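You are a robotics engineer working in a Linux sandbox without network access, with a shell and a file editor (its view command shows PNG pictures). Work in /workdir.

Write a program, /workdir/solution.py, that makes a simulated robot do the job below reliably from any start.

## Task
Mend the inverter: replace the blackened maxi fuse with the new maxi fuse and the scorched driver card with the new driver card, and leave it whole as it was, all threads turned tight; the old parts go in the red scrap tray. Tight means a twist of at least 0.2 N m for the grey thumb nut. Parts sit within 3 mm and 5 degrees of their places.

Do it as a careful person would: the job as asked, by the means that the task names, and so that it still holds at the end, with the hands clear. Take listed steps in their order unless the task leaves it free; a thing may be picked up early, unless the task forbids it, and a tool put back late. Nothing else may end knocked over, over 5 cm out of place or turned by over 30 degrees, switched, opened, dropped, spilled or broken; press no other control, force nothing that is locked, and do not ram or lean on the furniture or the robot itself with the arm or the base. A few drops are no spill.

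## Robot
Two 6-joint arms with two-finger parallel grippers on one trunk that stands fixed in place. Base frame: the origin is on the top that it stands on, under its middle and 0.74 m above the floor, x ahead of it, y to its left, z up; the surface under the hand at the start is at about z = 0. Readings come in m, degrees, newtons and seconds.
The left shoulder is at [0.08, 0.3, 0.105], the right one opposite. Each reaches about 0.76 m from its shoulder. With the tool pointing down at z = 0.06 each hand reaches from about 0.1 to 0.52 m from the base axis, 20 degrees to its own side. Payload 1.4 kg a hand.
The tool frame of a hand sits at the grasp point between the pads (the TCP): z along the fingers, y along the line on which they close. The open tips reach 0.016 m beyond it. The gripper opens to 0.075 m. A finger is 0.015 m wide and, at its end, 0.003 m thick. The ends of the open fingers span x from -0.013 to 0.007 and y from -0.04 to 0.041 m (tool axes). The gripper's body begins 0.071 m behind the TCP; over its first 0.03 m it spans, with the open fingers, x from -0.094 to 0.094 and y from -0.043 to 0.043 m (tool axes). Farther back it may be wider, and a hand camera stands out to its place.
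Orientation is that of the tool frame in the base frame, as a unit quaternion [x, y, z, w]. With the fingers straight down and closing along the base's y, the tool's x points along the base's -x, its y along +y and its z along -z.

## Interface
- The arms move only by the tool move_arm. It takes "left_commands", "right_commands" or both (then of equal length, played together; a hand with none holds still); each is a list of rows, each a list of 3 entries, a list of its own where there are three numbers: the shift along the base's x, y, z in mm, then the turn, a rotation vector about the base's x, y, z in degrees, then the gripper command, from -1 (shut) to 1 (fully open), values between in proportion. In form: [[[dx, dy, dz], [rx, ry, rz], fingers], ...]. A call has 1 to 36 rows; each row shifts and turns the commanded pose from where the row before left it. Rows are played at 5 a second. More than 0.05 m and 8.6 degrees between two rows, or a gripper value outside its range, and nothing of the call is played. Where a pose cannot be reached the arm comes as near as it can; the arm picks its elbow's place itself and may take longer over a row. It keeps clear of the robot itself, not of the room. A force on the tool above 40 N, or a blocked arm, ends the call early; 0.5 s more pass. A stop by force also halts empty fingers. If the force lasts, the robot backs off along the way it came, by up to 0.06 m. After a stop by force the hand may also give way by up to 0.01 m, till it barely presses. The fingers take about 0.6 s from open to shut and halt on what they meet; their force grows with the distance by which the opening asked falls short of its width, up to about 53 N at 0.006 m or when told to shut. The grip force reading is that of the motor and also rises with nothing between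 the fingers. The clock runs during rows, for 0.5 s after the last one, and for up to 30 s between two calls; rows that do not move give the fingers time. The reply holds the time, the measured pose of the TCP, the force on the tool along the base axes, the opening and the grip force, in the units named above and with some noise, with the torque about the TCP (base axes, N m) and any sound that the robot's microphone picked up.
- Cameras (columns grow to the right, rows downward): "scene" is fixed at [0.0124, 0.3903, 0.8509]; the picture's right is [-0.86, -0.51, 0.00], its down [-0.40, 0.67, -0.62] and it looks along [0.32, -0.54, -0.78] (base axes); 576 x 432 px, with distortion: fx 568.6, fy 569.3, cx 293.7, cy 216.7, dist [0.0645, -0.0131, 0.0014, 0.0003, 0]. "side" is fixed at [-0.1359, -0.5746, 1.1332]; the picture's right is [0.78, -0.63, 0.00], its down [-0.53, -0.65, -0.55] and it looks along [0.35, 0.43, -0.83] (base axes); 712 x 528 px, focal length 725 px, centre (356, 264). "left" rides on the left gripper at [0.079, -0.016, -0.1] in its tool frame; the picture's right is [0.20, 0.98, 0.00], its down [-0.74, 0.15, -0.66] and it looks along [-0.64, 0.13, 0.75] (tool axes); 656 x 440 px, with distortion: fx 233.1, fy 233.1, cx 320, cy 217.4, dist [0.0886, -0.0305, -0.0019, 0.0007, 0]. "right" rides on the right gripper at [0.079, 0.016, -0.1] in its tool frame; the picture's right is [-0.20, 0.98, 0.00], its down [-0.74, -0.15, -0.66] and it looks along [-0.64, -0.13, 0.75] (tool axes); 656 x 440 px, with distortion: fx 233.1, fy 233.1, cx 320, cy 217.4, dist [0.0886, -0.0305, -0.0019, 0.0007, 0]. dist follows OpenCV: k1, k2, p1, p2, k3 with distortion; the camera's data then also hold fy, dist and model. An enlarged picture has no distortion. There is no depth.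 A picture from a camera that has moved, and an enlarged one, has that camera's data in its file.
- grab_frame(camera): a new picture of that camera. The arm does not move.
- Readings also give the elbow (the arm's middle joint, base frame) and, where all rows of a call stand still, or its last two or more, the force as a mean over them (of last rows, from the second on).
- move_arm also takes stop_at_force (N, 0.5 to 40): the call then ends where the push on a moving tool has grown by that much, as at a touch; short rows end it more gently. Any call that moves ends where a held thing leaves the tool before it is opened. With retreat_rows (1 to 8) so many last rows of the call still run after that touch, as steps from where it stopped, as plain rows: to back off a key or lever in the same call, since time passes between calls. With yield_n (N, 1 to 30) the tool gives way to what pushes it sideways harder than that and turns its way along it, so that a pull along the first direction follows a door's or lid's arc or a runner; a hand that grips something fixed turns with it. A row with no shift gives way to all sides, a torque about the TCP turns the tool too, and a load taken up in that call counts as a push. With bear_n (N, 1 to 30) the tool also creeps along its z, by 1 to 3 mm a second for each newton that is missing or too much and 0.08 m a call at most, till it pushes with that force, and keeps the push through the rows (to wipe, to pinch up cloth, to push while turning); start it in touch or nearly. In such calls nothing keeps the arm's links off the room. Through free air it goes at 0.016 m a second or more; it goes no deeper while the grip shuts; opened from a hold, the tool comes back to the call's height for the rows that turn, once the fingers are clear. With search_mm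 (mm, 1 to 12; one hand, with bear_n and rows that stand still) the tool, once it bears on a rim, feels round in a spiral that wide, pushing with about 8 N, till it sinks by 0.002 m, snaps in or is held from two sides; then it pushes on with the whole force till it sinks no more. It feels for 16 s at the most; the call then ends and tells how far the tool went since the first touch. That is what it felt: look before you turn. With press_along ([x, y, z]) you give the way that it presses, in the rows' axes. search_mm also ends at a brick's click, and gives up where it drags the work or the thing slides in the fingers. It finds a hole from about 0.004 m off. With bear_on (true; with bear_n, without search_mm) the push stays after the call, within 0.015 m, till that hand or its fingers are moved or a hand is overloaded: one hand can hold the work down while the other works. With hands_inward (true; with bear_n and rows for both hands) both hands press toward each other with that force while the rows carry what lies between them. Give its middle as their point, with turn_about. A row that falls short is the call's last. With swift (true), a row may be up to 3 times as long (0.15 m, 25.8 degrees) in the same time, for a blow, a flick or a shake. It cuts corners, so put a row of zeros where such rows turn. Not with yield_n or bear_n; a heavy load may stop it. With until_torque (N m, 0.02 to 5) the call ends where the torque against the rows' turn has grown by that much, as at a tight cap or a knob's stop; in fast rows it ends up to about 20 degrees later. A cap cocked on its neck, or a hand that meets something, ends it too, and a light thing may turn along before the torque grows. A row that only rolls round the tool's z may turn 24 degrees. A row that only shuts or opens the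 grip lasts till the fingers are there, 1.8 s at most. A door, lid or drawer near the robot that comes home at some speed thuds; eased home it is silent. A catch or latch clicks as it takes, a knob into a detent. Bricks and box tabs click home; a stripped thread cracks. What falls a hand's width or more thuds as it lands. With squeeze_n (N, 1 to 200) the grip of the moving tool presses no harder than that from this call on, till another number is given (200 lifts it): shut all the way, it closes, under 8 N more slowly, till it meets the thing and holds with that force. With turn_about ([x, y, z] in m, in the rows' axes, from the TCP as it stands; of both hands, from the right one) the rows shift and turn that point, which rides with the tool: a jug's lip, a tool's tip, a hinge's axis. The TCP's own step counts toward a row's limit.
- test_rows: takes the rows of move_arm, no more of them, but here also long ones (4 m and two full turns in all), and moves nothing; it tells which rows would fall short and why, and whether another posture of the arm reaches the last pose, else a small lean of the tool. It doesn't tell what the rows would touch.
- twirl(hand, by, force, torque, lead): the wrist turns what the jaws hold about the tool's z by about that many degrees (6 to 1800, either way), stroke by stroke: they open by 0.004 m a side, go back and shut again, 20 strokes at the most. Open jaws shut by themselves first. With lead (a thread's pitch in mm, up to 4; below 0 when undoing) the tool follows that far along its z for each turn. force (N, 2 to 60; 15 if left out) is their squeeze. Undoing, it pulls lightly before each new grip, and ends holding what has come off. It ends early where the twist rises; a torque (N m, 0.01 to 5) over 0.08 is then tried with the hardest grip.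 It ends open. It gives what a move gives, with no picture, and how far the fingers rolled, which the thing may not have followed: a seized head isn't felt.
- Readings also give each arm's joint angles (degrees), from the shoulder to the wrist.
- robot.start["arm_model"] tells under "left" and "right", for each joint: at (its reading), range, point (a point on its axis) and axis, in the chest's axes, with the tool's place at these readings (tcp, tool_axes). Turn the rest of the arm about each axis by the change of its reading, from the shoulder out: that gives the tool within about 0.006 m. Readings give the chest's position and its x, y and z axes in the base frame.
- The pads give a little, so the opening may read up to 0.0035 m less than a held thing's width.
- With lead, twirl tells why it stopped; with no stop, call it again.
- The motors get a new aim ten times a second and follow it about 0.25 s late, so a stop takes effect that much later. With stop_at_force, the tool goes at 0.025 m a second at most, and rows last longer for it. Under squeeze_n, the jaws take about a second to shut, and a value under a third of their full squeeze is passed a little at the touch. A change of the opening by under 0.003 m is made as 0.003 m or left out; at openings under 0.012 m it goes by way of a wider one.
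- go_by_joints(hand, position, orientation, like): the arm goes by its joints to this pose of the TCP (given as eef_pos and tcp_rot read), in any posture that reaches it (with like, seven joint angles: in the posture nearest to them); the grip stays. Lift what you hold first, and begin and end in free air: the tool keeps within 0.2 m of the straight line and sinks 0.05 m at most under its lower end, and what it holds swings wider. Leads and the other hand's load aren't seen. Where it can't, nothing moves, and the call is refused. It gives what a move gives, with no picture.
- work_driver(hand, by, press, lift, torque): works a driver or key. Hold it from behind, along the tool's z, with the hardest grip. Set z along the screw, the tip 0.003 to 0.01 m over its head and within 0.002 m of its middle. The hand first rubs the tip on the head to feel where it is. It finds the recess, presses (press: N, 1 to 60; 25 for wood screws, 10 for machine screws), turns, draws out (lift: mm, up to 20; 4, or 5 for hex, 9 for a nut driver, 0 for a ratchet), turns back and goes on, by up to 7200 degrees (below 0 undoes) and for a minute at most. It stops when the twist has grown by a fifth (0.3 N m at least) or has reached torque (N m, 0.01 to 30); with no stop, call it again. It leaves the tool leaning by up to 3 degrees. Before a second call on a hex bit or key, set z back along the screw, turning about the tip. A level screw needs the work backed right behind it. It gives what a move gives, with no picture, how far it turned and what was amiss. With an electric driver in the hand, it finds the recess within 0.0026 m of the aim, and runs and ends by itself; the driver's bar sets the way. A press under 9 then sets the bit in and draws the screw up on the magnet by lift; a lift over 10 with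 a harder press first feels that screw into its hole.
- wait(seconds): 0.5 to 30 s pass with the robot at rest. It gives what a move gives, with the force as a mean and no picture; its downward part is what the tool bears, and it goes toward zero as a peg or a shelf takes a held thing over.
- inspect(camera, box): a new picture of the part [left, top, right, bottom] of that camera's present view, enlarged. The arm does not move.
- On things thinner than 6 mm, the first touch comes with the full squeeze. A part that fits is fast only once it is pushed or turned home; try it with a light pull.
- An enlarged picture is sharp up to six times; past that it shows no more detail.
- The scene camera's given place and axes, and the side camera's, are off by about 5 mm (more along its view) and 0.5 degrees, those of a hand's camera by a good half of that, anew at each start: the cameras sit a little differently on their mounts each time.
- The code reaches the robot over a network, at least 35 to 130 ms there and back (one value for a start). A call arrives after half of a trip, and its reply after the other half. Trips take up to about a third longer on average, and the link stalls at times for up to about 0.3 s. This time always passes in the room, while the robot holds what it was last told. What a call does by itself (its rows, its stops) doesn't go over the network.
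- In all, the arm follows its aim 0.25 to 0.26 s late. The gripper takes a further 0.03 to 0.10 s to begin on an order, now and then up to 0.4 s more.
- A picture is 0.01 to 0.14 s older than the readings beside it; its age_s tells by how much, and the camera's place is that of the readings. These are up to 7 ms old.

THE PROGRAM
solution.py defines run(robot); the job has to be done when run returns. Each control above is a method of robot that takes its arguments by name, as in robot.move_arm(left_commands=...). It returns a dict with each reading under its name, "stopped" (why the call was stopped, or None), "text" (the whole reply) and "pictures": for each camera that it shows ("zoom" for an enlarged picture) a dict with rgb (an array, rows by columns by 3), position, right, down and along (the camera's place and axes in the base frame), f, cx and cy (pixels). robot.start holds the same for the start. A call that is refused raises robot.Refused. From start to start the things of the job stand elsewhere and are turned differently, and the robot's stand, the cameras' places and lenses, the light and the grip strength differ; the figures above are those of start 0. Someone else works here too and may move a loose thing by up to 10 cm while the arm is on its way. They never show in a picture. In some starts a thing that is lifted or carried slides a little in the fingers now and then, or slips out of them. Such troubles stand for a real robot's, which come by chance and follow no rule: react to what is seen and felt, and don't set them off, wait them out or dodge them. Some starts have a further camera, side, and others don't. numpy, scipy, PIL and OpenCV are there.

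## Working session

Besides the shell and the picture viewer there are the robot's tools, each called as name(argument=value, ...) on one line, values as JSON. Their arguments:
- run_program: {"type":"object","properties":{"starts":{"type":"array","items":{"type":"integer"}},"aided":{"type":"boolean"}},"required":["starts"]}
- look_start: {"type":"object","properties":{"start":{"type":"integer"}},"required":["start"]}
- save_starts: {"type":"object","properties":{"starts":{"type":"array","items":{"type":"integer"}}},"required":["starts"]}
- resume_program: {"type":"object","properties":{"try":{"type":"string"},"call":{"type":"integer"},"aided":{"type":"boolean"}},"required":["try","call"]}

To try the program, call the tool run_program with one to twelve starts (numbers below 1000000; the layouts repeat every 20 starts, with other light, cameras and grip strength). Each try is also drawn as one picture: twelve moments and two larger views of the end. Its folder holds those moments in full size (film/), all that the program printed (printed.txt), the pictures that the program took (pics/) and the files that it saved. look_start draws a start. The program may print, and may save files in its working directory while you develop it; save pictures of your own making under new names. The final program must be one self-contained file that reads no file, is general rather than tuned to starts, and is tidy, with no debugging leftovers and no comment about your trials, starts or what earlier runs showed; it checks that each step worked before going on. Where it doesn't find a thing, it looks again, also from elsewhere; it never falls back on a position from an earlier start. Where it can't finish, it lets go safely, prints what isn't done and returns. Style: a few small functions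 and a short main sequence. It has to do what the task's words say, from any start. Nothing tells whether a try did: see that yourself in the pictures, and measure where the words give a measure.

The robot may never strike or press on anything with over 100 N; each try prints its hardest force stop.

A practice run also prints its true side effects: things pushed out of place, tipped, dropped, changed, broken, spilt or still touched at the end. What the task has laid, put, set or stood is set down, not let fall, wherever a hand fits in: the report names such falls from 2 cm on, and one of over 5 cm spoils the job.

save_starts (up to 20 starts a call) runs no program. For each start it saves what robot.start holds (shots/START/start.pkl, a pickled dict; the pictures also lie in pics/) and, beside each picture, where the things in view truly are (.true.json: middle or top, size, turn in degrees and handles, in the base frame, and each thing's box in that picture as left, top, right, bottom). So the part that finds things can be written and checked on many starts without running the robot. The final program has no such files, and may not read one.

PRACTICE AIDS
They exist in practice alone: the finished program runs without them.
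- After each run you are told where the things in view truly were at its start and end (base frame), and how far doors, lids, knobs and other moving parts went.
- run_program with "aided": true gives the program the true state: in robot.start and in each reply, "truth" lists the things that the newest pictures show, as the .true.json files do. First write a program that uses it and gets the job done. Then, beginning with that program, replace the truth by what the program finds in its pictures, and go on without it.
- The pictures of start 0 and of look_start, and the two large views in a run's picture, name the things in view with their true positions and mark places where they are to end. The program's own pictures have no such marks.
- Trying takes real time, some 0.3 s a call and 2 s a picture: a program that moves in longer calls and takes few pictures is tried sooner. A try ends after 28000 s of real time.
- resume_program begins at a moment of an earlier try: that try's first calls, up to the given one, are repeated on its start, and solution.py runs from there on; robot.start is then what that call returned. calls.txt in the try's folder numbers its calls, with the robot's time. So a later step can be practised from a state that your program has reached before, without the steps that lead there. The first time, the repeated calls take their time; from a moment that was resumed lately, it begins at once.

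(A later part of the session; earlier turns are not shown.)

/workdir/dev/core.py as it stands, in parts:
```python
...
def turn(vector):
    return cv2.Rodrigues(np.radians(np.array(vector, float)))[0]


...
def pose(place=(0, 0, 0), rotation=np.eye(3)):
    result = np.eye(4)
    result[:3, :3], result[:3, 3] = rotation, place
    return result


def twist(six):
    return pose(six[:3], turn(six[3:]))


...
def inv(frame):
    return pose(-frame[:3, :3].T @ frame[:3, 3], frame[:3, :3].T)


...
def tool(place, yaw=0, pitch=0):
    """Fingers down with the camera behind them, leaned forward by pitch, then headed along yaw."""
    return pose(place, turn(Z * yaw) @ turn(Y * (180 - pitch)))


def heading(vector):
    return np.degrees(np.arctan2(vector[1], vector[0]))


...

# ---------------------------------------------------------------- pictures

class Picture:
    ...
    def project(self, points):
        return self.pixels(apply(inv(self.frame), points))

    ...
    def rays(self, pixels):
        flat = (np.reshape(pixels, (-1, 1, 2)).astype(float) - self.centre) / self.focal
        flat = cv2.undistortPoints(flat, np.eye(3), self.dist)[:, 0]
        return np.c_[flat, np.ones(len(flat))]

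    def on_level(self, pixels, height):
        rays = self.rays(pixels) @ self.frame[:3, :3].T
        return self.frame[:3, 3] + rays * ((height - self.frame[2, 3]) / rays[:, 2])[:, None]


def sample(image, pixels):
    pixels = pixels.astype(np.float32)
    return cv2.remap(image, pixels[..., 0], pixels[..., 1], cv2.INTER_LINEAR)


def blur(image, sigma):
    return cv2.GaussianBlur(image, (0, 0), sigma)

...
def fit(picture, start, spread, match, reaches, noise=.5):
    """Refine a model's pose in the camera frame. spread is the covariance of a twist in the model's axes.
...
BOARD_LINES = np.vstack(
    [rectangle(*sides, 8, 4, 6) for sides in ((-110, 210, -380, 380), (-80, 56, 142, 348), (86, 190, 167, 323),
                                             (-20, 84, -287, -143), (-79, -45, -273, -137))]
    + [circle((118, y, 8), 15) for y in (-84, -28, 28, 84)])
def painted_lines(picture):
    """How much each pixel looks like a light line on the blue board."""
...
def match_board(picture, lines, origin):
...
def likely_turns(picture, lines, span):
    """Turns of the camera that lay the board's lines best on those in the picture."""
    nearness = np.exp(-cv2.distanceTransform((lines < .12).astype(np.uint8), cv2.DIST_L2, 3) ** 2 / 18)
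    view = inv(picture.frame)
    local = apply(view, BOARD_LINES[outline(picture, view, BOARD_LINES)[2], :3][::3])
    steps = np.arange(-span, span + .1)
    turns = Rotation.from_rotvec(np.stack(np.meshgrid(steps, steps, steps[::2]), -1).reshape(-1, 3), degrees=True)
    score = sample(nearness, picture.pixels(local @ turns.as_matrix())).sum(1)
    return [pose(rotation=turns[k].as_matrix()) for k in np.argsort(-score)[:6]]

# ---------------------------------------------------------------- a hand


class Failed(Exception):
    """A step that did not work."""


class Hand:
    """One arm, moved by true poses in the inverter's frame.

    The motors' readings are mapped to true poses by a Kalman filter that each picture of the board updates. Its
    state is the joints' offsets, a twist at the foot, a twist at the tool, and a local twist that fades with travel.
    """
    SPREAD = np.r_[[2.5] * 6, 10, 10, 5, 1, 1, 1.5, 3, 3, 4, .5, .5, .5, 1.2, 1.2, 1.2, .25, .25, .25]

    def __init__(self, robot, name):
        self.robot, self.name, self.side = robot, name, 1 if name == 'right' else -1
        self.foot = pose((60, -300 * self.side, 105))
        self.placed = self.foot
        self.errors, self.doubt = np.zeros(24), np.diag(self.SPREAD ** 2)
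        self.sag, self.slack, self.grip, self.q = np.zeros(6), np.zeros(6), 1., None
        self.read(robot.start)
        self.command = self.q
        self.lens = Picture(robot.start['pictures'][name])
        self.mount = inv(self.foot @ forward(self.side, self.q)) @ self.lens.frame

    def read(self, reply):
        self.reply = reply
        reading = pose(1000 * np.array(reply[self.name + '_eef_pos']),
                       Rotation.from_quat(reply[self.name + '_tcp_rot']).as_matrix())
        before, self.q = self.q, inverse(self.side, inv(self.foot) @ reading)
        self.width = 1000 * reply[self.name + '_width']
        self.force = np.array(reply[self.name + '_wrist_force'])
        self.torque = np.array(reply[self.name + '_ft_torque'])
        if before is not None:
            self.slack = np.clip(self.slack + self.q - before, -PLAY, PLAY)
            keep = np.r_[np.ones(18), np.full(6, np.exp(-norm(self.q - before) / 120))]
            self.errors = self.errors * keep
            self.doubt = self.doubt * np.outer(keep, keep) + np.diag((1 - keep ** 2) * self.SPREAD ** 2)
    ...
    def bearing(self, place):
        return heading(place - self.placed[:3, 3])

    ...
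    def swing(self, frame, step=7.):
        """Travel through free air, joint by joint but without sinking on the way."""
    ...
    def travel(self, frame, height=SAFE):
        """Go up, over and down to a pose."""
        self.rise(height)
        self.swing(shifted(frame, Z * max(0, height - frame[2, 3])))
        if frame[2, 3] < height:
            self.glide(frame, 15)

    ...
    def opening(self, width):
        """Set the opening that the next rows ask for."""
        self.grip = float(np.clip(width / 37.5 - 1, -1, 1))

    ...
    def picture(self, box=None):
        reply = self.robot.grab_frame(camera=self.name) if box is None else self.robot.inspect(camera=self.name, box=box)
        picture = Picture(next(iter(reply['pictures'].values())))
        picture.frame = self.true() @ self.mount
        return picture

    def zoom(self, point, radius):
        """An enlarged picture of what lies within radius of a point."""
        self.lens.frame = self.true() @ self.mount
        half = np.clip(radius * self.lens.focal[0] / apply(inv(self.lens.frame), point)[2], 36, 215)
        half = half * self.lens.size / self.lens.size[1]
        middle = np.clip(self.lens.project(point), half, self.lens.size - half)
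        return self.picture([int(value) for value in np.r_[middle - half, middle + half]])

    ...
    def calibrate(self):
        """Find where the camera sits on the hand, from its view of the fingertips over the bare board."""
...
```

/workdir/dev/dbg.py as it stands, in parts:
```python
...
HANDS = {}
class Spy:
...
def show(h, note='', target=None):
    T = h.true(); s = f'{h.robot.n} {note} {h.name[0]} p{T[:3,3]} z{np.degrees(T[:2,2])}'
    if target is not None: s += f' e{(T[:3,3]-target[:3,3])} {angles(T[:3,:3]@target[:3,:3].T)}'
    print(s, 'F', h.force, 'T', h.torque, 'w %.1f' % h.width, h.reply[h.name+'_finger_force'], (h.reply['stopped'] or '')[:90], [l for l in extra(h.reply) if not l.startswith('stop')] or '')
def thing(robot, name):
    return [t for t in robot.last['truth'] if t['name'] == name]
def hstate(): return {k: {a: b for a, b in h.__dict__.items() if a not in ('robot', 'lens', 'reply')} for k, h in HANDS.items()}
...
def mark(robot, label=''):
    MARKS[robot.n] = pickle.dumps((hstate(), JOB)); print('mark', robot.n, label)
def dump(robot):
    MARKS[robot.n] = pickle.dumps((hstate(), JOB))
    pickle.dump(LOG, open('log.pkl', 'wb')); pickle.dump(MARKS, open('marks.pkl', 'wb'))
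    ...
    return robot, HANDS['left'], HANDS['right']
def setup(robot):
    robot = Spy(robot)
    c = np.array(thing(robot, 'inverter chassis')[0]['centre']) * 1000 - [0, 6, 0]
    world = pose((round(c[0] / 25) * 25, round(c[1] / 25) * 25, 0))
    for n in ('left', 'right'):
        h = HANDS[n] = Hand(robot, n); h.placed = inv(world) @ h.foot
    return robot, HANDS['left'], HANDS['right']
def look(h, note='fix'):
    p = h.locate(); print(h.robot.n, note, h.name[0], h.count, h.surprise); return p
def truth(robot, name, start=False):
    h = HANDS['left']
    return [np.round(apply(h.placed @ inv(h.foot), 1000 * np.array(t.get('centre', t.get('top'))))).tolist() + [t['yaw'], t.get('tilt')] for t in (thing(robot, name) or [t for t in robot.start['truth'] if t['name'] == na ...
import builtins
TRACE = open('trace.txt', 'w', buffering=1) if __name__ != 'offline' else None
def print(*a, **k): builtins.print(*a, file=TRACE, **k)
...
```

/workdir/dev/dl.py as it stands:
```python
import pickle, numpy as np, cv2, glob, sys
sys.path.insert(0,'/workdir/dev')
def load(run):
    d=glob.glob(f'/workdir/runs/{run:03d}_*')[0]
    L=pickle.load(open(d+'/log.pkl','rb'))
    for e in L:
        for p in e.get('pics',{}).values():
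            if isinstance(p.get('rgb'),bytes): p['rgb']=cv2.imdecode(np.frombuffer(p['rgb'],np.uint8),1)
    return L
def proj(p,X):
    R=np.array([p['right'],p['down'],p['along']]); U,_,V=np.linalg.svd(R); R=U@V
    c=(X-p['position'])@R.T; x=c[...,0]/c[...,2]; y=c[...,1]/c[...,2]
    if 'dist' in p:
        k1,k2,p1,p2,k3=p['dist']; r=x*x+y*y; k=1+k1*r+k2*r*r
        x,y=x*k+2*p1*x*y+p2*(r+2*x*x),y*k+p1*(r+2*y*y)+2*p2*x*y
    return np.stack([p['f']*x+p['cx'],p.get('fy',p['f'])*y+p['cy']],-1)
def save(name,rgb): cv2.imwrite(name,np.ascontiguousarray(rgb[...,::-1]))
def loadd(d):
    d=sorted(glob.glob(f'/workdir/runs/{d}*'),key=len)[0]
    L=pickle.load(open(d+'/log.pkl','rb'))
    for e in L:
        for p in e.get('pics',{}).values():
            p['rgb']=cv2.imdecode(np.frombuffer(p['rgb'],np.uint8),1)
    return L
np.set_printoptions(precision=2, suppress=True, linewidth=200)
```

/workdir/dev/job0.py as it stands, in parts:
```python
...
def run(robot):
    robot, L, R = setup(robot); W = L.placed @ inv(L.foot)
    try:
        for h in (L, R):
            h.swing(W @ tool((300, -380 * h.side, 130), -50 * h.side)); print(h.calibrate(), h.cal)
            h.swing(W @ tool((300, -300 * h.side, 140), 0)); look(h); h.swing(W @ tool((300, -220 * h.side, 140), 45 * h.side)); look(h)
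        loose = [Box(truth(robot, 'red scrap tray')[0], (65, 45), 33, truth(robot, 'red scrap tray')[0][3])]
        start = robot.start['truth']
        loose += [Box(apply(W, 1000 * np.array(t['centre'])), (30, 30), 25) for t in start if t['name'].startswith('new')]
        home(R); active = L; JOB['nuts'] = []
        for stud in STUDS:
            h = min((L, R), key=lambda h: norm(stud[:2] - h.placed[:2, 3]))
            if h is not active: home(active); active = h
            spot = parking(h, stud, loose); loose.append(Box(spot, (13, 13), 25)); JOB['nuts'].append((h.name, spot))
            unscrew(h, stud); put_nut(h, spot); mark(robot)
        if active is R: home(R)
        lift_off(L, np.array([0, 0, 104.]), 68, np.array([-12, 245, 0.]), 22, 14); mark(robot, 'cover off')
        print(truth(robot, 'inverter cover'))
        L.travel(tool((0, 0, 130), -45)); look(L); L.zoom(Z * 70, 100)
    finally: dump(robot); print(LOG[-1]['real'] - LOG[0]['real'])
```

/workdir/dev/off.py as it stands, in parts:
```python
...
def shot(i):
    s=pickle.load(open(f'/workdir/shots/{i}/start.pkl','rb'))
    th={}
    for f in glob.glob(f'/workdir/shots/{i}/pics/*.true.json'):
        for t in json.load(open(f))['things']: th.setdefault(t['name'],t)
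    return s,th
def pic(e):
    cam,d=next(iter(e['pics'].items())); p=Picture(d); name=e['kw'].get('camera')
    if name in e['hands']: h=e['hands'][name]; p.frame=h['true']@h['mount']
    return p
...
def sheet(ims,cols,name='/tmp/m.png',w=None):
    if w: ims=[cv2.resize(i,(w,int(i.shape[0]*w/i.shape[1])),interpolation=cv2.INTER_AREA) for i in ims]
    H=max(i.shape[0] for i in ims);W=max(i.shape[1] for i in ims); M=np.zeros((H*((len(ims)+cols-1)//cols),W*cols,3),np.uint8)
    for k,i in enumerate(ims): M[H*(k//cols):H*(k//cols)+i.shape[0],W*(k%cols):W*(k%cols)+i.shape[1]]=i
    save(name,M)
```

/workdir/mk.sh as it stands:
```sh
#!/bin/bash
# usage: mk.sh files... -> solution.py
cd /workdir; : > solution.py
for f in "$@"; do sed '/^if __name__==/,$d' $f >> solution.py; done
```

```bash
cd /workdir && python3 - <<'E'
s=open('dev/core.py').read()
s=s.replace('''    return [pose(rotation=turns[k].as_matrix()) for k in np.argsort(-score)[:6]]
''','''    return [pose(rotation=turns[k].as_matrix()) for k in np.argsort(-score)[:6]]


def plan_view(picture, image, xs, ys, height):
    """An image of a picture's size, laid flat on a level; its rows run along x and its columns along y."""
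    return sample(image, picture.project(np.stack(np.broadcast_arrays(xs[:, None], ys, height), -1)))


def find_board(picture):
    """The board's level pose as a fixed camera has it, that camera's pose on the board, and the points that agree."""
    lines, xs, ys = painted_lines(picture), np.arange(-100, 900, 4), np.arange(-800, 900, 4)
    seen = blur(np.minimum(plan_view(picture, lines, xs, ys, 8), .2), 1)
    seen, found = seen - blur(seen, 4), []
    for yaw in range(-45, 46):
        cells = np.round(BOARD_LINES[:, :3] @ turn(Z * yaw).T / 4).astype(int)[:, :2]
        low = cells.min(0)
        pattern = np.zeros(cells.max(0) - low + 1, np.float32)
        pattern[tuple((cells - low).T)] = 1
        _, score, _, (column, row) = cv2.minMaxLoc(cv2.matchTemplate(seen, pattern, cv2.TM_CCORR))
        found.append((score, yaw, xs[row] - 4 * low[0], ys[column] - 4 * low[1]))
    _, yaw, x, y = max(found)
    board = pose((x, y, 0), turn(Z * yaw))
    change, _, count = fit(picture, inv(picture.frame) @ board, np.diag(np.square([10, 10, 6, .6, .6, 2])),
                           match_board(picture, lines, np.eye(4)), (6, 4, 3, 2))
    board = board @ twist(change)
    return pose(board[:3, 3] * (X + Y), turn(Z * heading(board[:3, 0]))), inv(board) @ picture.frame, count


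def tinted(picture, hues, least):
    """Mask of the pixels whose hue lies in a range and whose saturation is above least."""
    hue, saturation, value = cv2.cvtColor(blur(picture.rgb, .7), cv2.COLOR_RGB2HSV).transpose(2, 0, 1)
    return ((hue - hues[0]) % 360 < hues[1] - hues[0]) & (saturation > least) & (value > 30)


def patches(picture, mask, height):
    """The patches of a mask, each as the points of its rim on a level, the largest first."""
    rims = cv2.findContours(mask.astype(np.uint8), cv2.RETR_EXTERNAL, cv2.CHAIN_APPROX_NONE)[0]
    rims = [picture.on_level(rim, height)[:, :2].astype(np.float32) for rim in rims
            if len(rim) > 12 and (picture.rays(rim) @ picture.frame[2, :3]).max() < -.2]
    return sorted(rims, key=cv2.contourArea, reverse=True)
''')
open('dev/core.py','w').write(s)
E
cat > /tmp/t2.py <<'E'
from off import *
for i in range(20):
    s,th=shot(i); c=np.array(th['inverter chassis']['centre'])*1000-[0,6,0]; c[2]=0
    for cam in ('scene','side')[:1]:
        p=Picture(s['pictures'][cam]); B,p.frame,n=find_board(p); o=f'{i} {n}'
        for name,hues,least in (('new maxi fuse',(14,40),.55),('new driver card',(95,160),.4),('red scrap tray',(-15,12),.55)):
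            t=np.array(th[name]['centre'])*1000-c if name in th else np.zeros(3)
            rs=[r for r in patches(p,tinted(p,hues,least),15) if r[:,0].mean()<215 and abs(r[:,1].mean())<480]
            o+=f' | {t[:2].round()} '+' '.join('%d%s'%(cv2.contourArea(r),(r.mean(0)-t[:2]).round()) for r in rs[:2])
        print(o)
E
cd dev && PYTHONPATH=$PYTHONPATH:/workdir/dev python3 /tmp/t2.py
```

```text
0 217 | [ -88. -144.] 573[-6.  2.] | [-144. -296.] 1412[3. 2.] | [  70. -187.] 11423[  5. -10.] 117[-86. 285.]
1 242 | [ -35. -136.]  | [ -64. -298.] 1438[-6.  4.] | [  84. -202.] 10866[  5. -12.] 133[-99. 299.]
2 305 | [ -93. -164.] 372[-5. -3.] | [ -67. -318.] 339[  4. -14.] | [  56. -174.] 11246[ 4. -2.]
3 267 | [-185. -132.]  | [-209. -301.] 1321[ 3. 13.] | [  42. -177.] 6524[ 11. -30.] 153[-56. 273.]
4 261 | [-174. -208.]  | [-197. -308.] 1075[5. 1.] | [  24. -188.] 10761[3. 1.]
5 288 | [-202. -148.] 544[ 3. -5.] | [ -91. -297.]  | [  32. -215.] 5045[ 1. 37.]
6 345 | [-119. -212.] 535[-6. -4.] | [ -37. -312.] 1423[-2.  5.] | [  32. -215.] 11573[3. 1.]
7 355 | [-207. -132.] 175[12. -1.] | [ -10. -231.] 63[-20.   8.] | [  77. -206.] 7821[ 1. 16.]
8 132 | [-122. -156.] 525[-2. -9.] | [-257. -237.] 1211[-7. -7.] | [  20. -204.] 12727[6. 4.]
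9 278 | [-249. -130.] 449[-0. -5.] | [-114. -263.] 1351[6. 1.] | [  58. -187.] 11205[ 3. -2.]
10 419 | [ -38. -188.] 464[-1. -5.] | [-135. -276.] 1077[3. 4.] | [  56. -195.] 11264[3. 2.]
11 378 | [ -33. -165.] 526[-2. -6.] | [ -93. -226.] 1309[-5.  2.] | [  83. -175.] 6755[17. 18.]
12 255 | [-106. -121.] 615[-6.  5.] | [ -43. -303.] 1570[6. 3.] | [  32. -215.] 12728[ 5. -7.] 72[-47. 311.]
13 191 | [-184. -161.] 601[-7.  1.] | [-126. -272.] 1416[-8.  8.] | [  42. -193.] 11683[ 7. -8.] 88[-56. 291.]
14 238 | [-107. -157.] 683[-7.  1.] | [ -12. -246.] 1343[-7.  4.] | [  80. -202.] 13093[ 6. -7.]
15 308 | [-140. -200.] 597[ 2. -6.] | [-100. -248.] 166[15. 11.] | [  48. -182.] 4672[-9. 23.]
16 252 | [ -92. -175.] 577[-7.  3.] | [ -64. -336.] 1346[-3.  9.] | [  88. -196.] 12218[ 6. -6.] 100[-102.  294.]
17 245 | [-163. -217.] 571[ 2. 10.] | [ -90. -310.] 1306[-6.  4.] | [  47. -189.] 11575[ 5. -7.] 92[-61. 288.]
18 285 | [-131. -183.] 35[-14. -15.] | [ -96. -287.]  | [  32. -215.] 659[-26.  56.]
19 253 | [-211. -123.] 554[2. 1.] | [-115. -229.] 1313[-6.  7.] | [  63. -172.] 10467[ 9. -9.] 114[-78. 269.]
```

```bash
cd /workdir && python3 - <<'E'
s=open('dev/dbg.py').read()
old=s[s.index('def setup(robot):'):s.index('def look(h')]
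s=s.replace(old,'''def setup(robot):
    robot = Spy(robot)
    world, camera, count = find_board(Picture(robot.start['pictures']['scene']))
    JOB['camera'] = camera
    if 'truth' in robot.start:
        c = np.array(thing(robot, 'inverter chassis')[0]['centre']) * 1000 - [0, 6, 0]
        JOB['origin'] = np.array((round(c[0] / 25) * 25, round(c[1] / 25) * 25, 0))
    for n in ('left', 'right'):
        h = HANDS[n] = Hand(robot, n); h.placed = inv(world) @ h.foot
    return robot, HANDS['left'], HANDS['right']
''')
old=s[s.index('def truth(robot'):s.index('import builtins')]
s=s.replace(old,'''def truth(robot, name, start=False):
    h = HANDS['left']; o = JOB.get('origin', -(h.placed @ inv(h.foot))[:3, 3])
    return [np.round(1000 * np.array(t.get('centre', t.get('top'))) - o, 1).tolist() + [t['yaw'], t.get('tilt')] for t in (thing(robot, name) or [t for t in robot.start.get('truth', []) if t['name'] == name])]
''')
s=s.replace("return [t for t in robot.last['truth'] if","return [t for t in robot.last.get('truth', []) if")
open('dev/dbg.py','w').write(s)
E
cat > dev/e11.py <<'E'

def run(robot):
    robot, L, R = setup(robot)
    try:
        h = R; B = h.placed @ inv(h.foot)
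        h.swing(B @ tool((300, -380, 130), -50)); print('cal', h.calibrate(), h.cal); h.opening(75)
        h.swing(B @ tool((330, -250, 150), 10)); look(h)
        robot.tag = 'scene'; robot.grab_frame(camera='scene')
        for name in ('new maxi fuse', 'new driver card'):
            t = truth(robot, name); print(name, t, thing(robot, name))
            if not t: continue
            p = np.array(t[0][:3]); b = h.bearing(p)
            for k, (yaw, z) in enumerate(((b, 110), (b - 70, 75))):
                f = tool(np.r_[p[:2], z], yaw)
                if k == 0: h.travel(f)
                else: h.swing(f)
                robot.tag = ''; look(h); show(h, name, f); robot.tag = name; h.zoom(p, 45)
        mark(robot)
    finally: dump(robot)
E
./mk.sh dev/core.py dev/dbg.py dev/e11.py
```

```text
(no output)
```

run_program(starts=[20,21,22,26,28,29,30,31,36,38], aided=true)

```text
start 20: the program ran to its end; ended at 20 s after 25 calls; force stops 0; side effects: none; picture: runs/015_start20/film.png
truly, at the start (base frame, m): inverter guard middle [0.325, 0.0, 0.069], turned -90.0 degrees; inverter cover middle [0.325, 0.0, 0.067], turned -90.0 degrees; new maxi fuse middle [0.237, -0.144, 0.013], turned -103.0 degrees; new driver card middle [0.181, -0.296, 0.007], turned 58.0 degrees; grey thumb nut middle [0.274, 0.086, 0.088], turned -90.0 degrees; grey thumb nut middle [0.376, 0.086, 0.088], turned -90.0 degrees; grey thumb nut middle [0.273, -0.086, 0.088], turned -90.0 degrees; grey thumb nut middle [0.376, -0.086, 0.088], turned -90.0 degrees; inv scrap top [0.395, -0.187, 0.012], turned 138.0 degrees; red scrap tray middle [0.395, -0.187, 0.021], turned 138.0 degrees; inverter chassis middle [0.325, 0.006, 0.048], turned -90.0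 degrees; repair kit board middle [0.375, 0.0, 0.011], turned -90.0 degrees; inverter leaflet middle [0.646, -0.037, 0.133], turned -91.0 degrees
truly, at the end (base frame, m): inverter guard middle [0.325, 0.0, 0.069], turned -90.0 degrees; inverter cover middle [0.325, 0.0, 0.067], turned -90.0 degrees; new maxi fuse middle [0.237, -0.144, 0.013], turned -103.0 degrees; new driver card middle [0.181, -0.296, 0.007], turned 58.0 degrees; grey thumb nut middle [0.274, 0.086, 0.088], turned -90.0 degrees; grey thumb nut middle [0.376, 0.086, 0.088], turned -90.0 degrees; grey thumb nut middle [0.273, -0.086, 0.088], turned -90.0 degrees; grey thumb nut middle [0.376, -0.086, 0.088], turned -90.0 degrees; inv scrap top [0.395, -0.187, 0.012], turned 138.0 degrees; red scrap tray middle [0.395, -0.187, 0.021], turned 138.0 degrees; inverter chassis middle [0.325, 0.006, 0.048], turned -90.0 degrees; repair kit board middle [0.375, 0.0, 0.011], turned -90.0 degrees; inverter leaflet middle [0.646, -0.037, 0.133], turned -91.0 degrees

start 21: the program ran to its end; ended at 21 s after 25 calls; force stops 0; side effects: none; picture: runs/015_start21/film.png
truly, at the start (base frame, m): inverter guard middle [0.325, -0.05, 0.069], turned -90.0 degrees; inverter cover middle [0.325, -0.05, 0.067], turned -90.0 degrees; new maxi fuse middle [0.29, -0.186, 0.013], turned 96.0 degrees; new driver card middle [0.261, -0.348, 0.012], turned -106.0 degrees; grey thumb nut middle [0.274, 0.036, 0.088], turned -90.0 degrees; grey thumb nut middle [0.376, 0.036, 0.088], turned -90.0 degrees; grey thumb nut middle [0.273, -0.136, 0.088], turned -90.0 degrees; grey thumb nut middle [0.376, -0.136, 0.088], turned -90.0 degrees; inv scrap top [0.409, -0.252, 0.012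], turned 118.0 degrees; red scrap tray middle [0.409, -0.252, 0.021], turned 118.0 degrees; repair kit board middle [0.375, -0.05, 0.011], turned -90.0 degrees; inverter chassis middle [0.325, -0.044, 0.048], turned -90.0 degrees; inverter leaflet middle [0.643, -0.05, 0.133], turned -90.0 degrees
truly, at the end (base frame, m): inverter guard middle [0.325, -0.05, 0.069], turned -90.0 degrees; inverter cover middle [0.325, -0.05, 0.067], turned -90.0 degrees; new maxi fuse middle [0.29, -0.186, 0.013], turned 96.0 degrees; new driver card middle [0.261, -0.348, 0.012], turned -106.0 degrees; grey thumb nut middle [0.274, 0.036, 0.088], turned -90.0 degrees; grey thumb nut middle [0.376, 0.036, 0.088], turned -90.0 degrees; grey thumb nut middle [0.273, -0.136, 0.088], turned -90.0 degrees; grey thumb nut middle [0.376, -0.136, 0.088], turned -90.0 degrees; inv scrap top [0.409, -0.252, 0.012], turned 118.0 degrees; red scrap tray middle [0.409, -0.252, 0.021], turned 118.0 degrees; inverter chassis middle [0.325, -0.043, 0.048], turned -90.0 degrees; repair kit board middle [0.375, -0.05, 0.011], turned -90.0 degrees; inverter leaflet middle [0.643, -0.05, 0.133], turned -90.0 degrees

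start 22: the program ran to its end; ended at 21 s after 25 calls; force stops 0; side effects: none; picture: runs/015_start22/film.png
truly, at the start (base frame, m): inverter guard middle [0.325, 0.1, 0.069], turned -90.0 degrees; inverter cover middle [0.325, 0.1, 0.067], turned -90.0 degrees; new maxi fuse middle [0.232, -0.064, 0.013], turned -56.0 degrees; new driver card middle [0.258, -0.218, 0.012], turned 12.0 degrees; grey thumb nut middle [0.274, 0.186, 0.088], turned -90.0 degrees; grey thumb nut middle [0.376, 0.186, 0.088], turned -90.0 degrees; grey thumb nut middle [0.273, 0.014, 0.088], turned -90.0 degrees; grey thumb nut middle [0.376, 0.014, 0.088], turned -90.0 degrees; inv scrap top [0.381, -0.074, 0.012], turned -88.0 degrees; inverter chassis middle [0.325, 0.106, 0.048], turned -90.0 degrees; repair kit board middle [0.375, 0.1, 0.011], turned -90.0 degrees; red scrap tray middle [0.381, -0.074, 0.021], turned -88.0 degrees; inverter leaflet middle [0.643, 0.1, 0.133], turned -90.0 degrees
truly, at the end (base frame, m): inverter guard middle [0.325, 0.1, 0.069], turned -90.0 degrees; inverter cover middle [0.325, 0.1, 0.067], turned -90.0 degrees; new maxi fuse middle [0.232, -0.064, 0.013], turned -56.0 degrees; new driver card middle [0.258, -0.218, 0.012], turned 12.0 degrees; grey thumb nut middle [0.274, 0.186, 0.088], turned -90.0 degrees; grey thumb nut middle [0.376, 0.186, 0.088], turned -90.0 degrees; grey thumb nut middle [0.273, 0.014, 0.088], turned -90.0 degrees; grey thumb nut middle [0.376, 0.014, 0.088], turned -90.0 degrees; inv scrap top [0.381, -0.074, 0.012], turned -88.0 degrees; red scrap tray middle [0.381, -0.074, 0.021], turned -88.0 degrees; inverter chassis middle [0.325, 0.106, 0.048], turned -90.0 degrees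; repair kit board middle [0.375, 0.1, 0.011], turned -90.0 degrees; inverter leaflet middle [0.643, 0.1, 0.133], turned -90.0 degrees

start 26: the program ran to its end; ended at 22 s after 25 calls; force stops 0; side effects: none; picture: runs/015_start26/film.png
truly, at the start (base frame, m): inverter guard middle [0.325, 0.1, 0.069], turned -90.0 degrees; inverter cover middle [0.325, 0.1, 0.067], turned -90.0 degrees; new maxi fuse middle [0.206, -0.112, 0.012], turned -56.0 degrees; new driver card middle [0.288, -0.212, 0.012], turned -163.0 degrees; grey thumb nut middle [0.274, 0.186, 0.088], turned -90.0 degrees; grey thumb nut middle [0.376, 0.186, 0.088], turned -90.0 degrees; grey thumb nut middle [0.273, 0.014, 0.088], turned -90.0 degrees; grey thumb nut middle [0.376, 0.014, 0.088], turned -90.0 degrees; inv scrap top [0.357, -0.115, 0.012], turned -90.0 degrees; red scrap tray middle [0.357, -0.115, 0.021], turned -90.0 degrees; inverter chassis middle [0.325, 0.106, 0.048], turned -90.0 degrees; repair kit board middle [0.375, 0.1, 0.011], turned -90.0 degrees; inverter leaflet middle [0.643, 0.1, 0.133], turned -90.0 degrees
truly, at the end (base frame, m): inverter guard middle [0.325, 0.1, 0.069], turned -90.0 degrees; inverter cover middle [0.325, 0.1, 0.067], turned -90.0 degrees; new maxi fuse middle [0.206, -0.112, 0.012], turned -56.0 degrees; new driver card middle [0.288, -0.212, 0.012], turned -163.0 degrees; grey thumb nut middle [0.274, 0.186, 0.088], turned -90.0 degrees; grey thumb nut middle [0.376, 0.186, 0.088], turned -90.0 degrees; grey thumb nut middle [0.273, 0.014, 0.088], turned -90.0 degrees; grey thumb nut middle [0.376, 0.014, 0.088], turned -90.0 degrees; inv scrap top [0.357, -0.115, 0.012], turned -90.0 degrees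; red scrap tray middle [0.357, -0.115, 0.021], turned -90.0 degrees; inverter chassis middle [0.325, 0.106, 0.048], turned -90.0 degrees; repair kit board middle [0.375, 0.1, 0.011], turned -90.0 degrees; inverter leaflet middle [0.643, 0.1, 0.133], turned -90.0 degrees

start 28: the program ran to its end; ended at 22 s after 25 calls; force stops 0; side effects: none; picture: runs/015_start28/film.png
truly, at the start (base frame, m): inverter guard middle [0.275, 0.1, 0.069], turned -90.0 degrees; inverter cover middle [0.275, 0.1, 0.067], turned -90.0 degrees; new maxi fuse middle [0.153, -0.056, 0.01], turned 14.0 degrees; new driver card middle [0.018, -0.137, 0.004], turned -44.0 degrees; grey thumb nut middle [0.224, 0.186, 0.088], turned -90.0 degrees; grey thumb nut middle [0.326, 0.186, 0.088], turned -90.0 degrees; grey thumb nut middle [0.223, 0.014, 0.088], turned -90.0 degrees; grey thumb nut middle [0.326, 0.014, 0.088], turned -90.0 degrees; inv scrap top [0.295, -0.104, 0.012], turned 142.0 degrees; repair kit board middle [0.325, 0.1, 0.011], turned -90.0 degrees; inverter chassis middle [0.275, 0.106, 0.048], turned -90.0 degrees; red scrap tray middle [0.295, -0.104, 0.021], turned 142.0 degrees; inverter leaflet middle [0.593, 0.1, 0.133], turned -90.0 degrees
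truly, at the end (base frame, m): inverter guard middle [0.275, 0.1, 0.069], turned -90.0 degrees; inverter cover middle [0.275, 0.1, 0.067], turned -90.0 degrees; new maxi fuse middle [0.153, -0.056, 0.01], turned 14.0 degrees; new driver card middle [0.018, -0.137, 0.004], turned -44.0 degrees; grey thumb nut middle [0.224, 0.186, 0.088], turned -90.0 degrees; grey thumb nut middle [0.326, 0.186, 0.088], turned -90.0 degrees; grey thumb nut middle [0.223, 0.014, 0.088], turned -90.0 degrees; grey thumb nut middle [0.326, 0.014, 0.088], turned -90.0 degrees; inv scrap top [0.295, -0.104, 0.012], turned 142.0 degrees; repair kit board middle [0.325, 0.1, 0.011], turned -90.0 degrees; inverter chassis middle [0.275, 0.106, 0.048], turned -90.0 degrees; inverter leaflet middle [0.593, 0.1, 0.133], turned -90.0 degrees; red scrap tray middle [0.295, -0.104, 0.021], turned 142.0 degrees

start 29: the program ran to its end; ended at 23 s after 25 calls; force stops 0; side effects: none; picture: runs/015_start29/film.png
truly, at the start (base frame, m): inverter guard middle [0.325, 0.1, 0.069], turned -90.0 degrees; inverter cover middle [0.325, 0.1, 0.067], turned -90.0 degrees; new maxi fuse middle [0.076, -0.03, 0.005], turned 4.0 degrees; new driver card middle [0.211, -0.163, 0.012], turned 99.0 degrees; grey thumb nut middle [0.274, 0.186, 0.088], turned -90.0 degrees; grey thumb nut middle [0.376, 0.186, 0.088], turned -90.0 degrees; grey thumb nut middle [0.273, 0.014, 0.088], turned -90.0 degrees; grey thumb nut middle [0.376, 0.014, 0.088], turned -90.0 degrees; inv scrap top [0.383, -0.087, 0.012], turned -41.0 degrees; inverter chassis middle [0.325, 0.106, 0.048], turned -90.0 degrees; repair kit board middle [0.375, 0.1, 0.011], turned -90.0 degrees; red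 scrap tray middle [0.383, -0.087, 0.021], turned -41.0 degrees; inverter leaflet middle [0.643, 0.1, 0.133], turned -90.0 degrees
truly, at the end (base frame, m): inverter guard middle [0.325, 0.1, 0.069], turned -90.0 degrees; inverter cover middle [0.325, 0.1, 0.067], turned -90.0 degrees; new maxi fuse middle [0.076, -0.03, 0.005], turned 4.0 degrees; new driver card middle [0.211, -0.163, 0.012], turned 99.0 degrees; grey thumb nut middle [0.274, 0.186, 0.088], turned -90.0 degrees; grey thumb nut middle [0.376, 0.186, 0.088], turned -90.0 degrees; grey thumb nut middle [0.273, 0.014, 0.088], turned -90.0 degrees; grey thumb nut middle [0.376, 0.014, 0.088], turned -90.0 degrees; inv scrap top [0.383, -0.087, 0.012], turned -41.0 degrees; red scrap tray middle [0.383, -0.087, 0.021], turned -41.0 degrees; inverter chassis middle [0.325, 0.106, 0.048], turned -90.0 degrees; repair kit board middle [0.375, 0.1, 0.011], turned -90.0 degrees; inverter leaflet middle [0.643, 0.1, 0.133], turned -90.0 degrees

start 30: the program ran to its end; ended at 20 s after 25 calls; force stops 0; side effects: none; picture: runs/015_start30/film.png
truly, at the start (base frame, m): inverter guard middle [0.325, 0.05, 0.069], turned -90.0 degrees; inverter cover middle [0.325, 0.05, 0.067], turned -90.0 degrees; new maxi fuse middle [0.287, -0.137, 0.013], turned -5.0 degrees; new driver card middle [0.19, -0.225, 0.008], turned 127.0 degrees; grey thumb nut middle [0.273, 0.136, 0.088], turned -90.0 degrees; grey thumb nut middle [0.376, 0.136, 0.088], turned -90.0 degrees; grey thumb nut middle [0.273, -0.036, 0.088], turned -90.0 degrees; grey thumb nut middle [0.376, -0.036, 0.088], turned -90.0 degrees; inv scrap top [0.381, -0.144, 0.012], turned -128.0 degrees; red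 scrap tray middle [0.381, -0.144, 0.021], turned -128.0 degrees; inverter chassis middle [0.325, 0.057, 0.048], turned -90.0 degrees; repair kit board middle [0.375, 0.05, 0.011], turned -90.0 degrees; inverter leaflet middle [0.643, 0.05, 0.133], turned -90.0 degrees
truly, at the end (base frame, m): inverter guard middle [0.325, 0.05, 0.069], turned -90.0 degrees; inverter cover middle [0.325, 0.05, 0.067], turned -90.0 degrees; new maxi fuse middle [0.287, -0.137, 0.013], turned -5.0 degrees; new driver card middle [0.19, -0.225, 0.008], turned 127.0 degrees; grey thumb nut middle [0.273, 0.136, 0.088], turned -90.0 degrees; grey thumb nut middle [0.376, 0.136, 0.088], turned -90.0 degrees; grey thumb nut middle [0.273, -0.036, 0.088], turned -90.0 degrees; grey thumb nut middle [0.376, -0.036, 0.088], turned -90.0 degrees; inv scrap top [0.381, -0.144, 0.012], turned -128.0 degrees; red scrap tray middle [0.381, -0.144, 0.021], turned -128.0 degrees; inverter chassis middle [0.325, 0.057, 0.048], turned -90.0 degrees; repair kit board middle [0.375, 0.05, 0.011], turned -90.0 degrees; inverter leaflet middle [0.643, 0.05, 0.133], turned -90.0 degrees

start 31: the program ran to its end; ended at 20 s after 25 calls; force stops 0; side effects: none; picture: runs/015_start31/film.png
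truly, at the start (base frame, m): inverter guard middle [0.325, 0.05, 0.069], turned -90.0 degrees; inverter cover middle [0.325, 0.05, 0.067], turned -90.0 degrees; new maxi fuse middle [0.292, -0.115, 0.013], turned -19.0 degrees; new driver card middle [0.232, -0.176, 0.013], turned -116.0 degrees; grey thumb nut middle [0.274, 0.136, 0.088], turned -90.0 degrees; grey thumb nut middle [0.376, 0.136, 0.088], turned -90.0 degrees; grey thumb nut middle [0.274, -0.036, 0.088], turned -90.0 degrees; grey thumb nut middle [0.376, -0.036, 0.088], turned -90.0 degrees; inv scrap top [0.408, -0.125, 0.012], turned 22.0 degrees; red scrap tray middle [0.408, -0.125, 0.021], turned 22.0 degrees; inverter chassis middle [0.325, 0.056, 0.048], turned -90.0 degrees; repair kit board middle [0.375, 0.05, 0.011], turned -90.0 degrees; inverter leaflet middle [0.643, 0.05, 0.133], turned -90.0 degrees
truly, at the end (base frame, m): inverter guard middle [0.325, 0.05, 0.069], turned -90.0 degrees; inverter cover middle [0.325, 0.05, 0.067], turned -90.0 degrees; new maxi fuse middle [0.292, -0.115, 0.013], turned -19.0 degrees; new driver card middle [0.232, -0.176, 0.013], turned -116.0 degrees; grey thumb nut middle [0.274, 0.136, 0.088], turned -90.0 degrees; grey thumb nut middle [0.376, 0.136, 0.088], turned -90.0 degrees; grey thumb nut middle [0.274, -0.036, 0.088], turned -90.0 degrees; grey thumb nut middle [0.376, -0.036, 0.088], turned -90.0 degrees; inv scrap top [0.408, -0.125, 0.012], turned 22.0 degrees; red scrap tray middle [0.408, -0.125, 0.021], turned 22.0 degrees; inverter chassis middle [0.325, 0.056, 0.048], turned -90.0 degrees; repair kit board middle [0.375, 0.05, 0.011], turned -90.0 degrees; inverter leaflet middle [0.643, 0.05, 0.133], turned -90.0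 degrees

start 36: the program ran to its end; ended at 22 s after 25 calls; force stops 0; side effects: none; picture: runs/015_start36/film.png
truly, at the start (base frame, m): inverter guard middle [0.325, 0.05, 0.069], turned -90.0 degrees; inverter cover middle [0.325, 0.05, 0.067], turned -90.0 degrees; new maxi fuse middle [0.233, -0.125, 0.013], turned -112.0 degrees; new driver card middle [0.261, -0.286, 0.012], turned -164.0 degrees; grey thumb nut middle [0.274, 0.136, 0.088], turned -90.0 degrees; grey thumb nut middle [0.376, 0.136, 0.088], turned -90.0 degrees; grey thumb nut middle [0.273, -0.036, 0.088], turned -90.0 degrees; grey thumb nut middle [0.376, -0.036, 0.088], turned -90.0 degrees; inv scrap top [0.413, -0.146, 0.012], turned 146.0 degrees; red scrap tray middle [0.413, -0.146, 0.021], turned 146.0 degrees; inverter chassis middle [0.325, 0.056, 0.048], turned -90.0 degrees; repair kit board middle [0.375, 0.05, 0.011], turned -90.0 degrees; inverter leaflet middle [0.643, 0.05, 0.133], turned -90.0 degrees
truly, at the end (base frame, m): inverter guard middle [0.325, 0.05, 0.069], turned -90.0 degrees; inverter cover middle [0.325, 0.05, 0.067], turned -90.0 degrees; new maxi fuse middle [0.233, -0.125, 0.013], turned -112.0 degrees; new driver card middle [0.261, -0.286, 0.012], turned -164.0 degrees; grey thumb nut middle [0.274, 0.136, 0.088], turned -90.0 degrees; grey thumb nut middle [0.376, 0.136, 0.088], turned -90.0 degrees; grey thumb nut middle [0.273, -0.036, 0.088], turned -90.0 degrees; grey thumb nut middle [0.376, -0.036, 0.088], turned -90.0 degrees; inv scrap top [0.413, -0.146, 0.012], turned 146.0 degrees; red scrap tray middle [0.413, -0.146, 0.021], turned 146.0 degrees; inverter chassis middle [0.325, 0.056, 0.048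], turned -90.0 degrees; repair kit board middle [0.375, 0.05, 0.011], turned -90.0 degrees; inverter leaflet middle [0.643, 0.05, 0.133], turned -90.0 degrees

start 38: the program ran to its end; ended at 23 s after 25 calls; force stops 0; side effects: none; picture: runs/015_start38/film.png
truly, at the start (base frame, m): inverter guard middle [0.325, 0.05, 0.069], turned -90.0 degrees; inverter cover middle [0.325, 0.05, 0.067], turned -90.0 degrees; new maxi fuse middle [0.194, -0.133, 0.007], turned -116.0 degrees; new driver card middle [0.229, -0.237, 0.012], turned 57.0 degrees; grey thumb nut middle [0.274, 0.136, 0.088], turned -90.0 degrees; grey thumb nut middle [0.376, 0.136, 0.088], turned -90.0 degrees; grey thumb nut middle [0.273, -0.036, 0.088], turned -90.0 degrees; grey thumb nut middle [0.376, -0.036, 0.088], turned -90.0 degrees; inv scrap top [0.357, -0.165, 0.012], turned -90.0 degrees; red scrap tray middle [0.357, -0.165, 0.021], turned -90.0 degrees; inverter chassis middle [0.325, 0.056, 0.048], turned -90.0 degrees; repair kit board middle [0.375, 0.05, 0.011], turned -90.0 degrees; inverter leaflet middle [0.643, 0.05, 0.133], turned -90.0 degrees
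truly, at the end (base frame, m): inverter guard middle [0.325, 0.05, 0.069], turned -90.0 degrees; inverter cover middle [0.325, 0.05, 0.067], turned -90.0 degrees; new maxi fuse middle [0.194, -0.133, 0.007], turned -116.0 degrees; new driver card middle [0.229, -0.237, 0.012], turned 57.0 degrees; grey thumb nut middle [0.274, 0.136, 0.088], turned -90.0 degrees; grey thumb nut middle [0.376, 0.136, 0.088], turned -90.0 degrees; grey thumb nut middle [0.273, -0.036, 0.088], turned -90.0 degrees; grey thumb nut middle [0.376, -0.036, 0.088], turned -90.0 degrees; inv scrap top [0.357, -0.165, 0.012], turned -90.0 degrees; red scrap tray middle [0.357, -0.165, 0.021], turned -90.0 degrees; inverter chassis middle [0.325, 0.056, 0.048], turned -90.0 degrees; repair kit board middle [0.375, 0.05, 0.011], turned -90.0 degrees; inverter leaflet middle [0.643, 0.05, 0.133], turned -90.0 degrees
```

```bash
cd /workdir && grep -h "^cal" runs/015_*/trace.txt; cat runs/015_start28/trace.txt | cut -c1-420; grep -h " fix " runs/015_*/trace.txt | awk '{printf "%s ", $4}'; cat > /tmp/t3.py <<'E'
from off import *
for name,out in (('new maxi fuse','/tmp/m.png'),('new driver card','/tmp/m2.png')):
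    ims=[]
    for d in sorted(glob.glob('/workdir/runs/015_*')):
        ims+=[pic(e).rgb.astype(np.uint8) for e in loadd(d.split('/')[-1]) if e['tag']==name and e['call']=='inspect']
    sheet(ims,5,out,400)
E
export PYTHONPATH=$PYTHONPATH:/workdir/dev; python3 /tmp/t3.py
```

```text
cal True [ 4.63  2.24 -5.74  0.28  0.05  0.13]
cal True [1.77 2.49 1.12 0.14 0.05 0.03]
cal True [ 3.89  2.31 -4.6   0.31 -0.12  0.03]
cal True [ 0.63  0.88 -0.51  0.41  0.19  0.05]
cal True [ 1.72  2.42 -0.04  0.68  0.25  0.06]
cal True [ 2.51  0.19 -4.34  0.19  0.17  0.09]
cal True [ 2.31 -0.43  1.57  0.18  0.19  0.06]
cal True [ 7.26 -0.26 -7.58  0.26 -0.05  0.03]
cal True [ 1.08  2.99 -0.4   0.25  0.12  0.01]
cal True [ 1.55  2.81 -1.76  0.1   0.16  0.08]
cal True [ 1.72  2.42 -0.04  0.68  0.25  0.06]
9 fix r 121 [-1.47  9.56 -2.67  2.18 -1.26 -1.57]
new maxi fuse [[-122.0, -156.0, 10.0, 14.0, 85]] [{'name': 'new maxi fuse', 'centre': [0.153, -0.056, 0.01], 'size': [0.029, 0.009, 0.034], 'yaw': 14.0, 'tilt': 85, 'foot_top_z': [-0.001, 0.021]}]
13 fix r 133 [-2.57 -0.8  -2.15 -0.85 -0.81 -0.  ]
13 new maxi fuse r p[-120.19 -154.65  114.16] z[-0.54  1.13] e[1.81 1.35 4.16] [ 1.13  0.54 -0.08] F [-0.7  0.7  2.1] T [-0.05  0.08  0.03] w 75.0 0.0  
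16 fix r 107 [ 2.44  1.95 -1.74 -0.11 -0.12  0.24]
16 new maxi fuse r p[-123.07 -154.2    76.13] z[ 0.25 -0.19] e[-1.07  1.8   1.13] [-0.19 -0.26 -0.22] F [2.4 4.6 1.1] T [-0.01  0.08  0.07] w 75.0 0.0  
new driver card [[-257.0, -237.0, 4.0, -44.0, 80]] [{'name': 'new driver card', 'centre': [0.018, -0.137, 0.004], 'size': [0.05, 0.012, 0.04], 'yaw': -44.0, 'tilt': 80, 'foot_top_z': [-0.005, 0.013]}]
21 fix r 15 [-3.93  2.45  0.19  0.31  0.11 -0.16]
21 new driver card r p[-256.34 -225.22  129.89] z[-0.74  3.9 ] e[ 0.66 11.78 19.89] [ 3.9   0.78 -1.07] F [1.9 2.6 5.2] T [ 0.13  0.   -0.06] w 75.0 0.1  ["right hand out of reach, approached as far as the arm can: row 3 (row 3: the arm would meet the robot's body; short by 0.012 m and 1.0 degrees)", 'the right forearm leant on something, up to 8 N']
24 fix r 59 [-0.51  2.31  1.96 -0.16 -0.03 -0.02]
24 new driver card r p[-256.13 -250.61   65.31] z[-3.78 -1.9 ] e[  0.87 -13.61  -9.69] [-1.85  3.81  1.74] F [0.2 3.1 1.3] T [-0.06 -0.06  0.08] w 75.0 0.0  ['the right forearm leant on something, up to 7 N']
mark 25 
183 212 125 101 101 221 216 116 162 70 175 53 142 144 121 167 204 126 129 74 121 133 107 15 59 158 118 51 227 125 149 207 132 156 73 172 236 136 257 129 206 285 150 193 86 181 106 134 129 89 
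```

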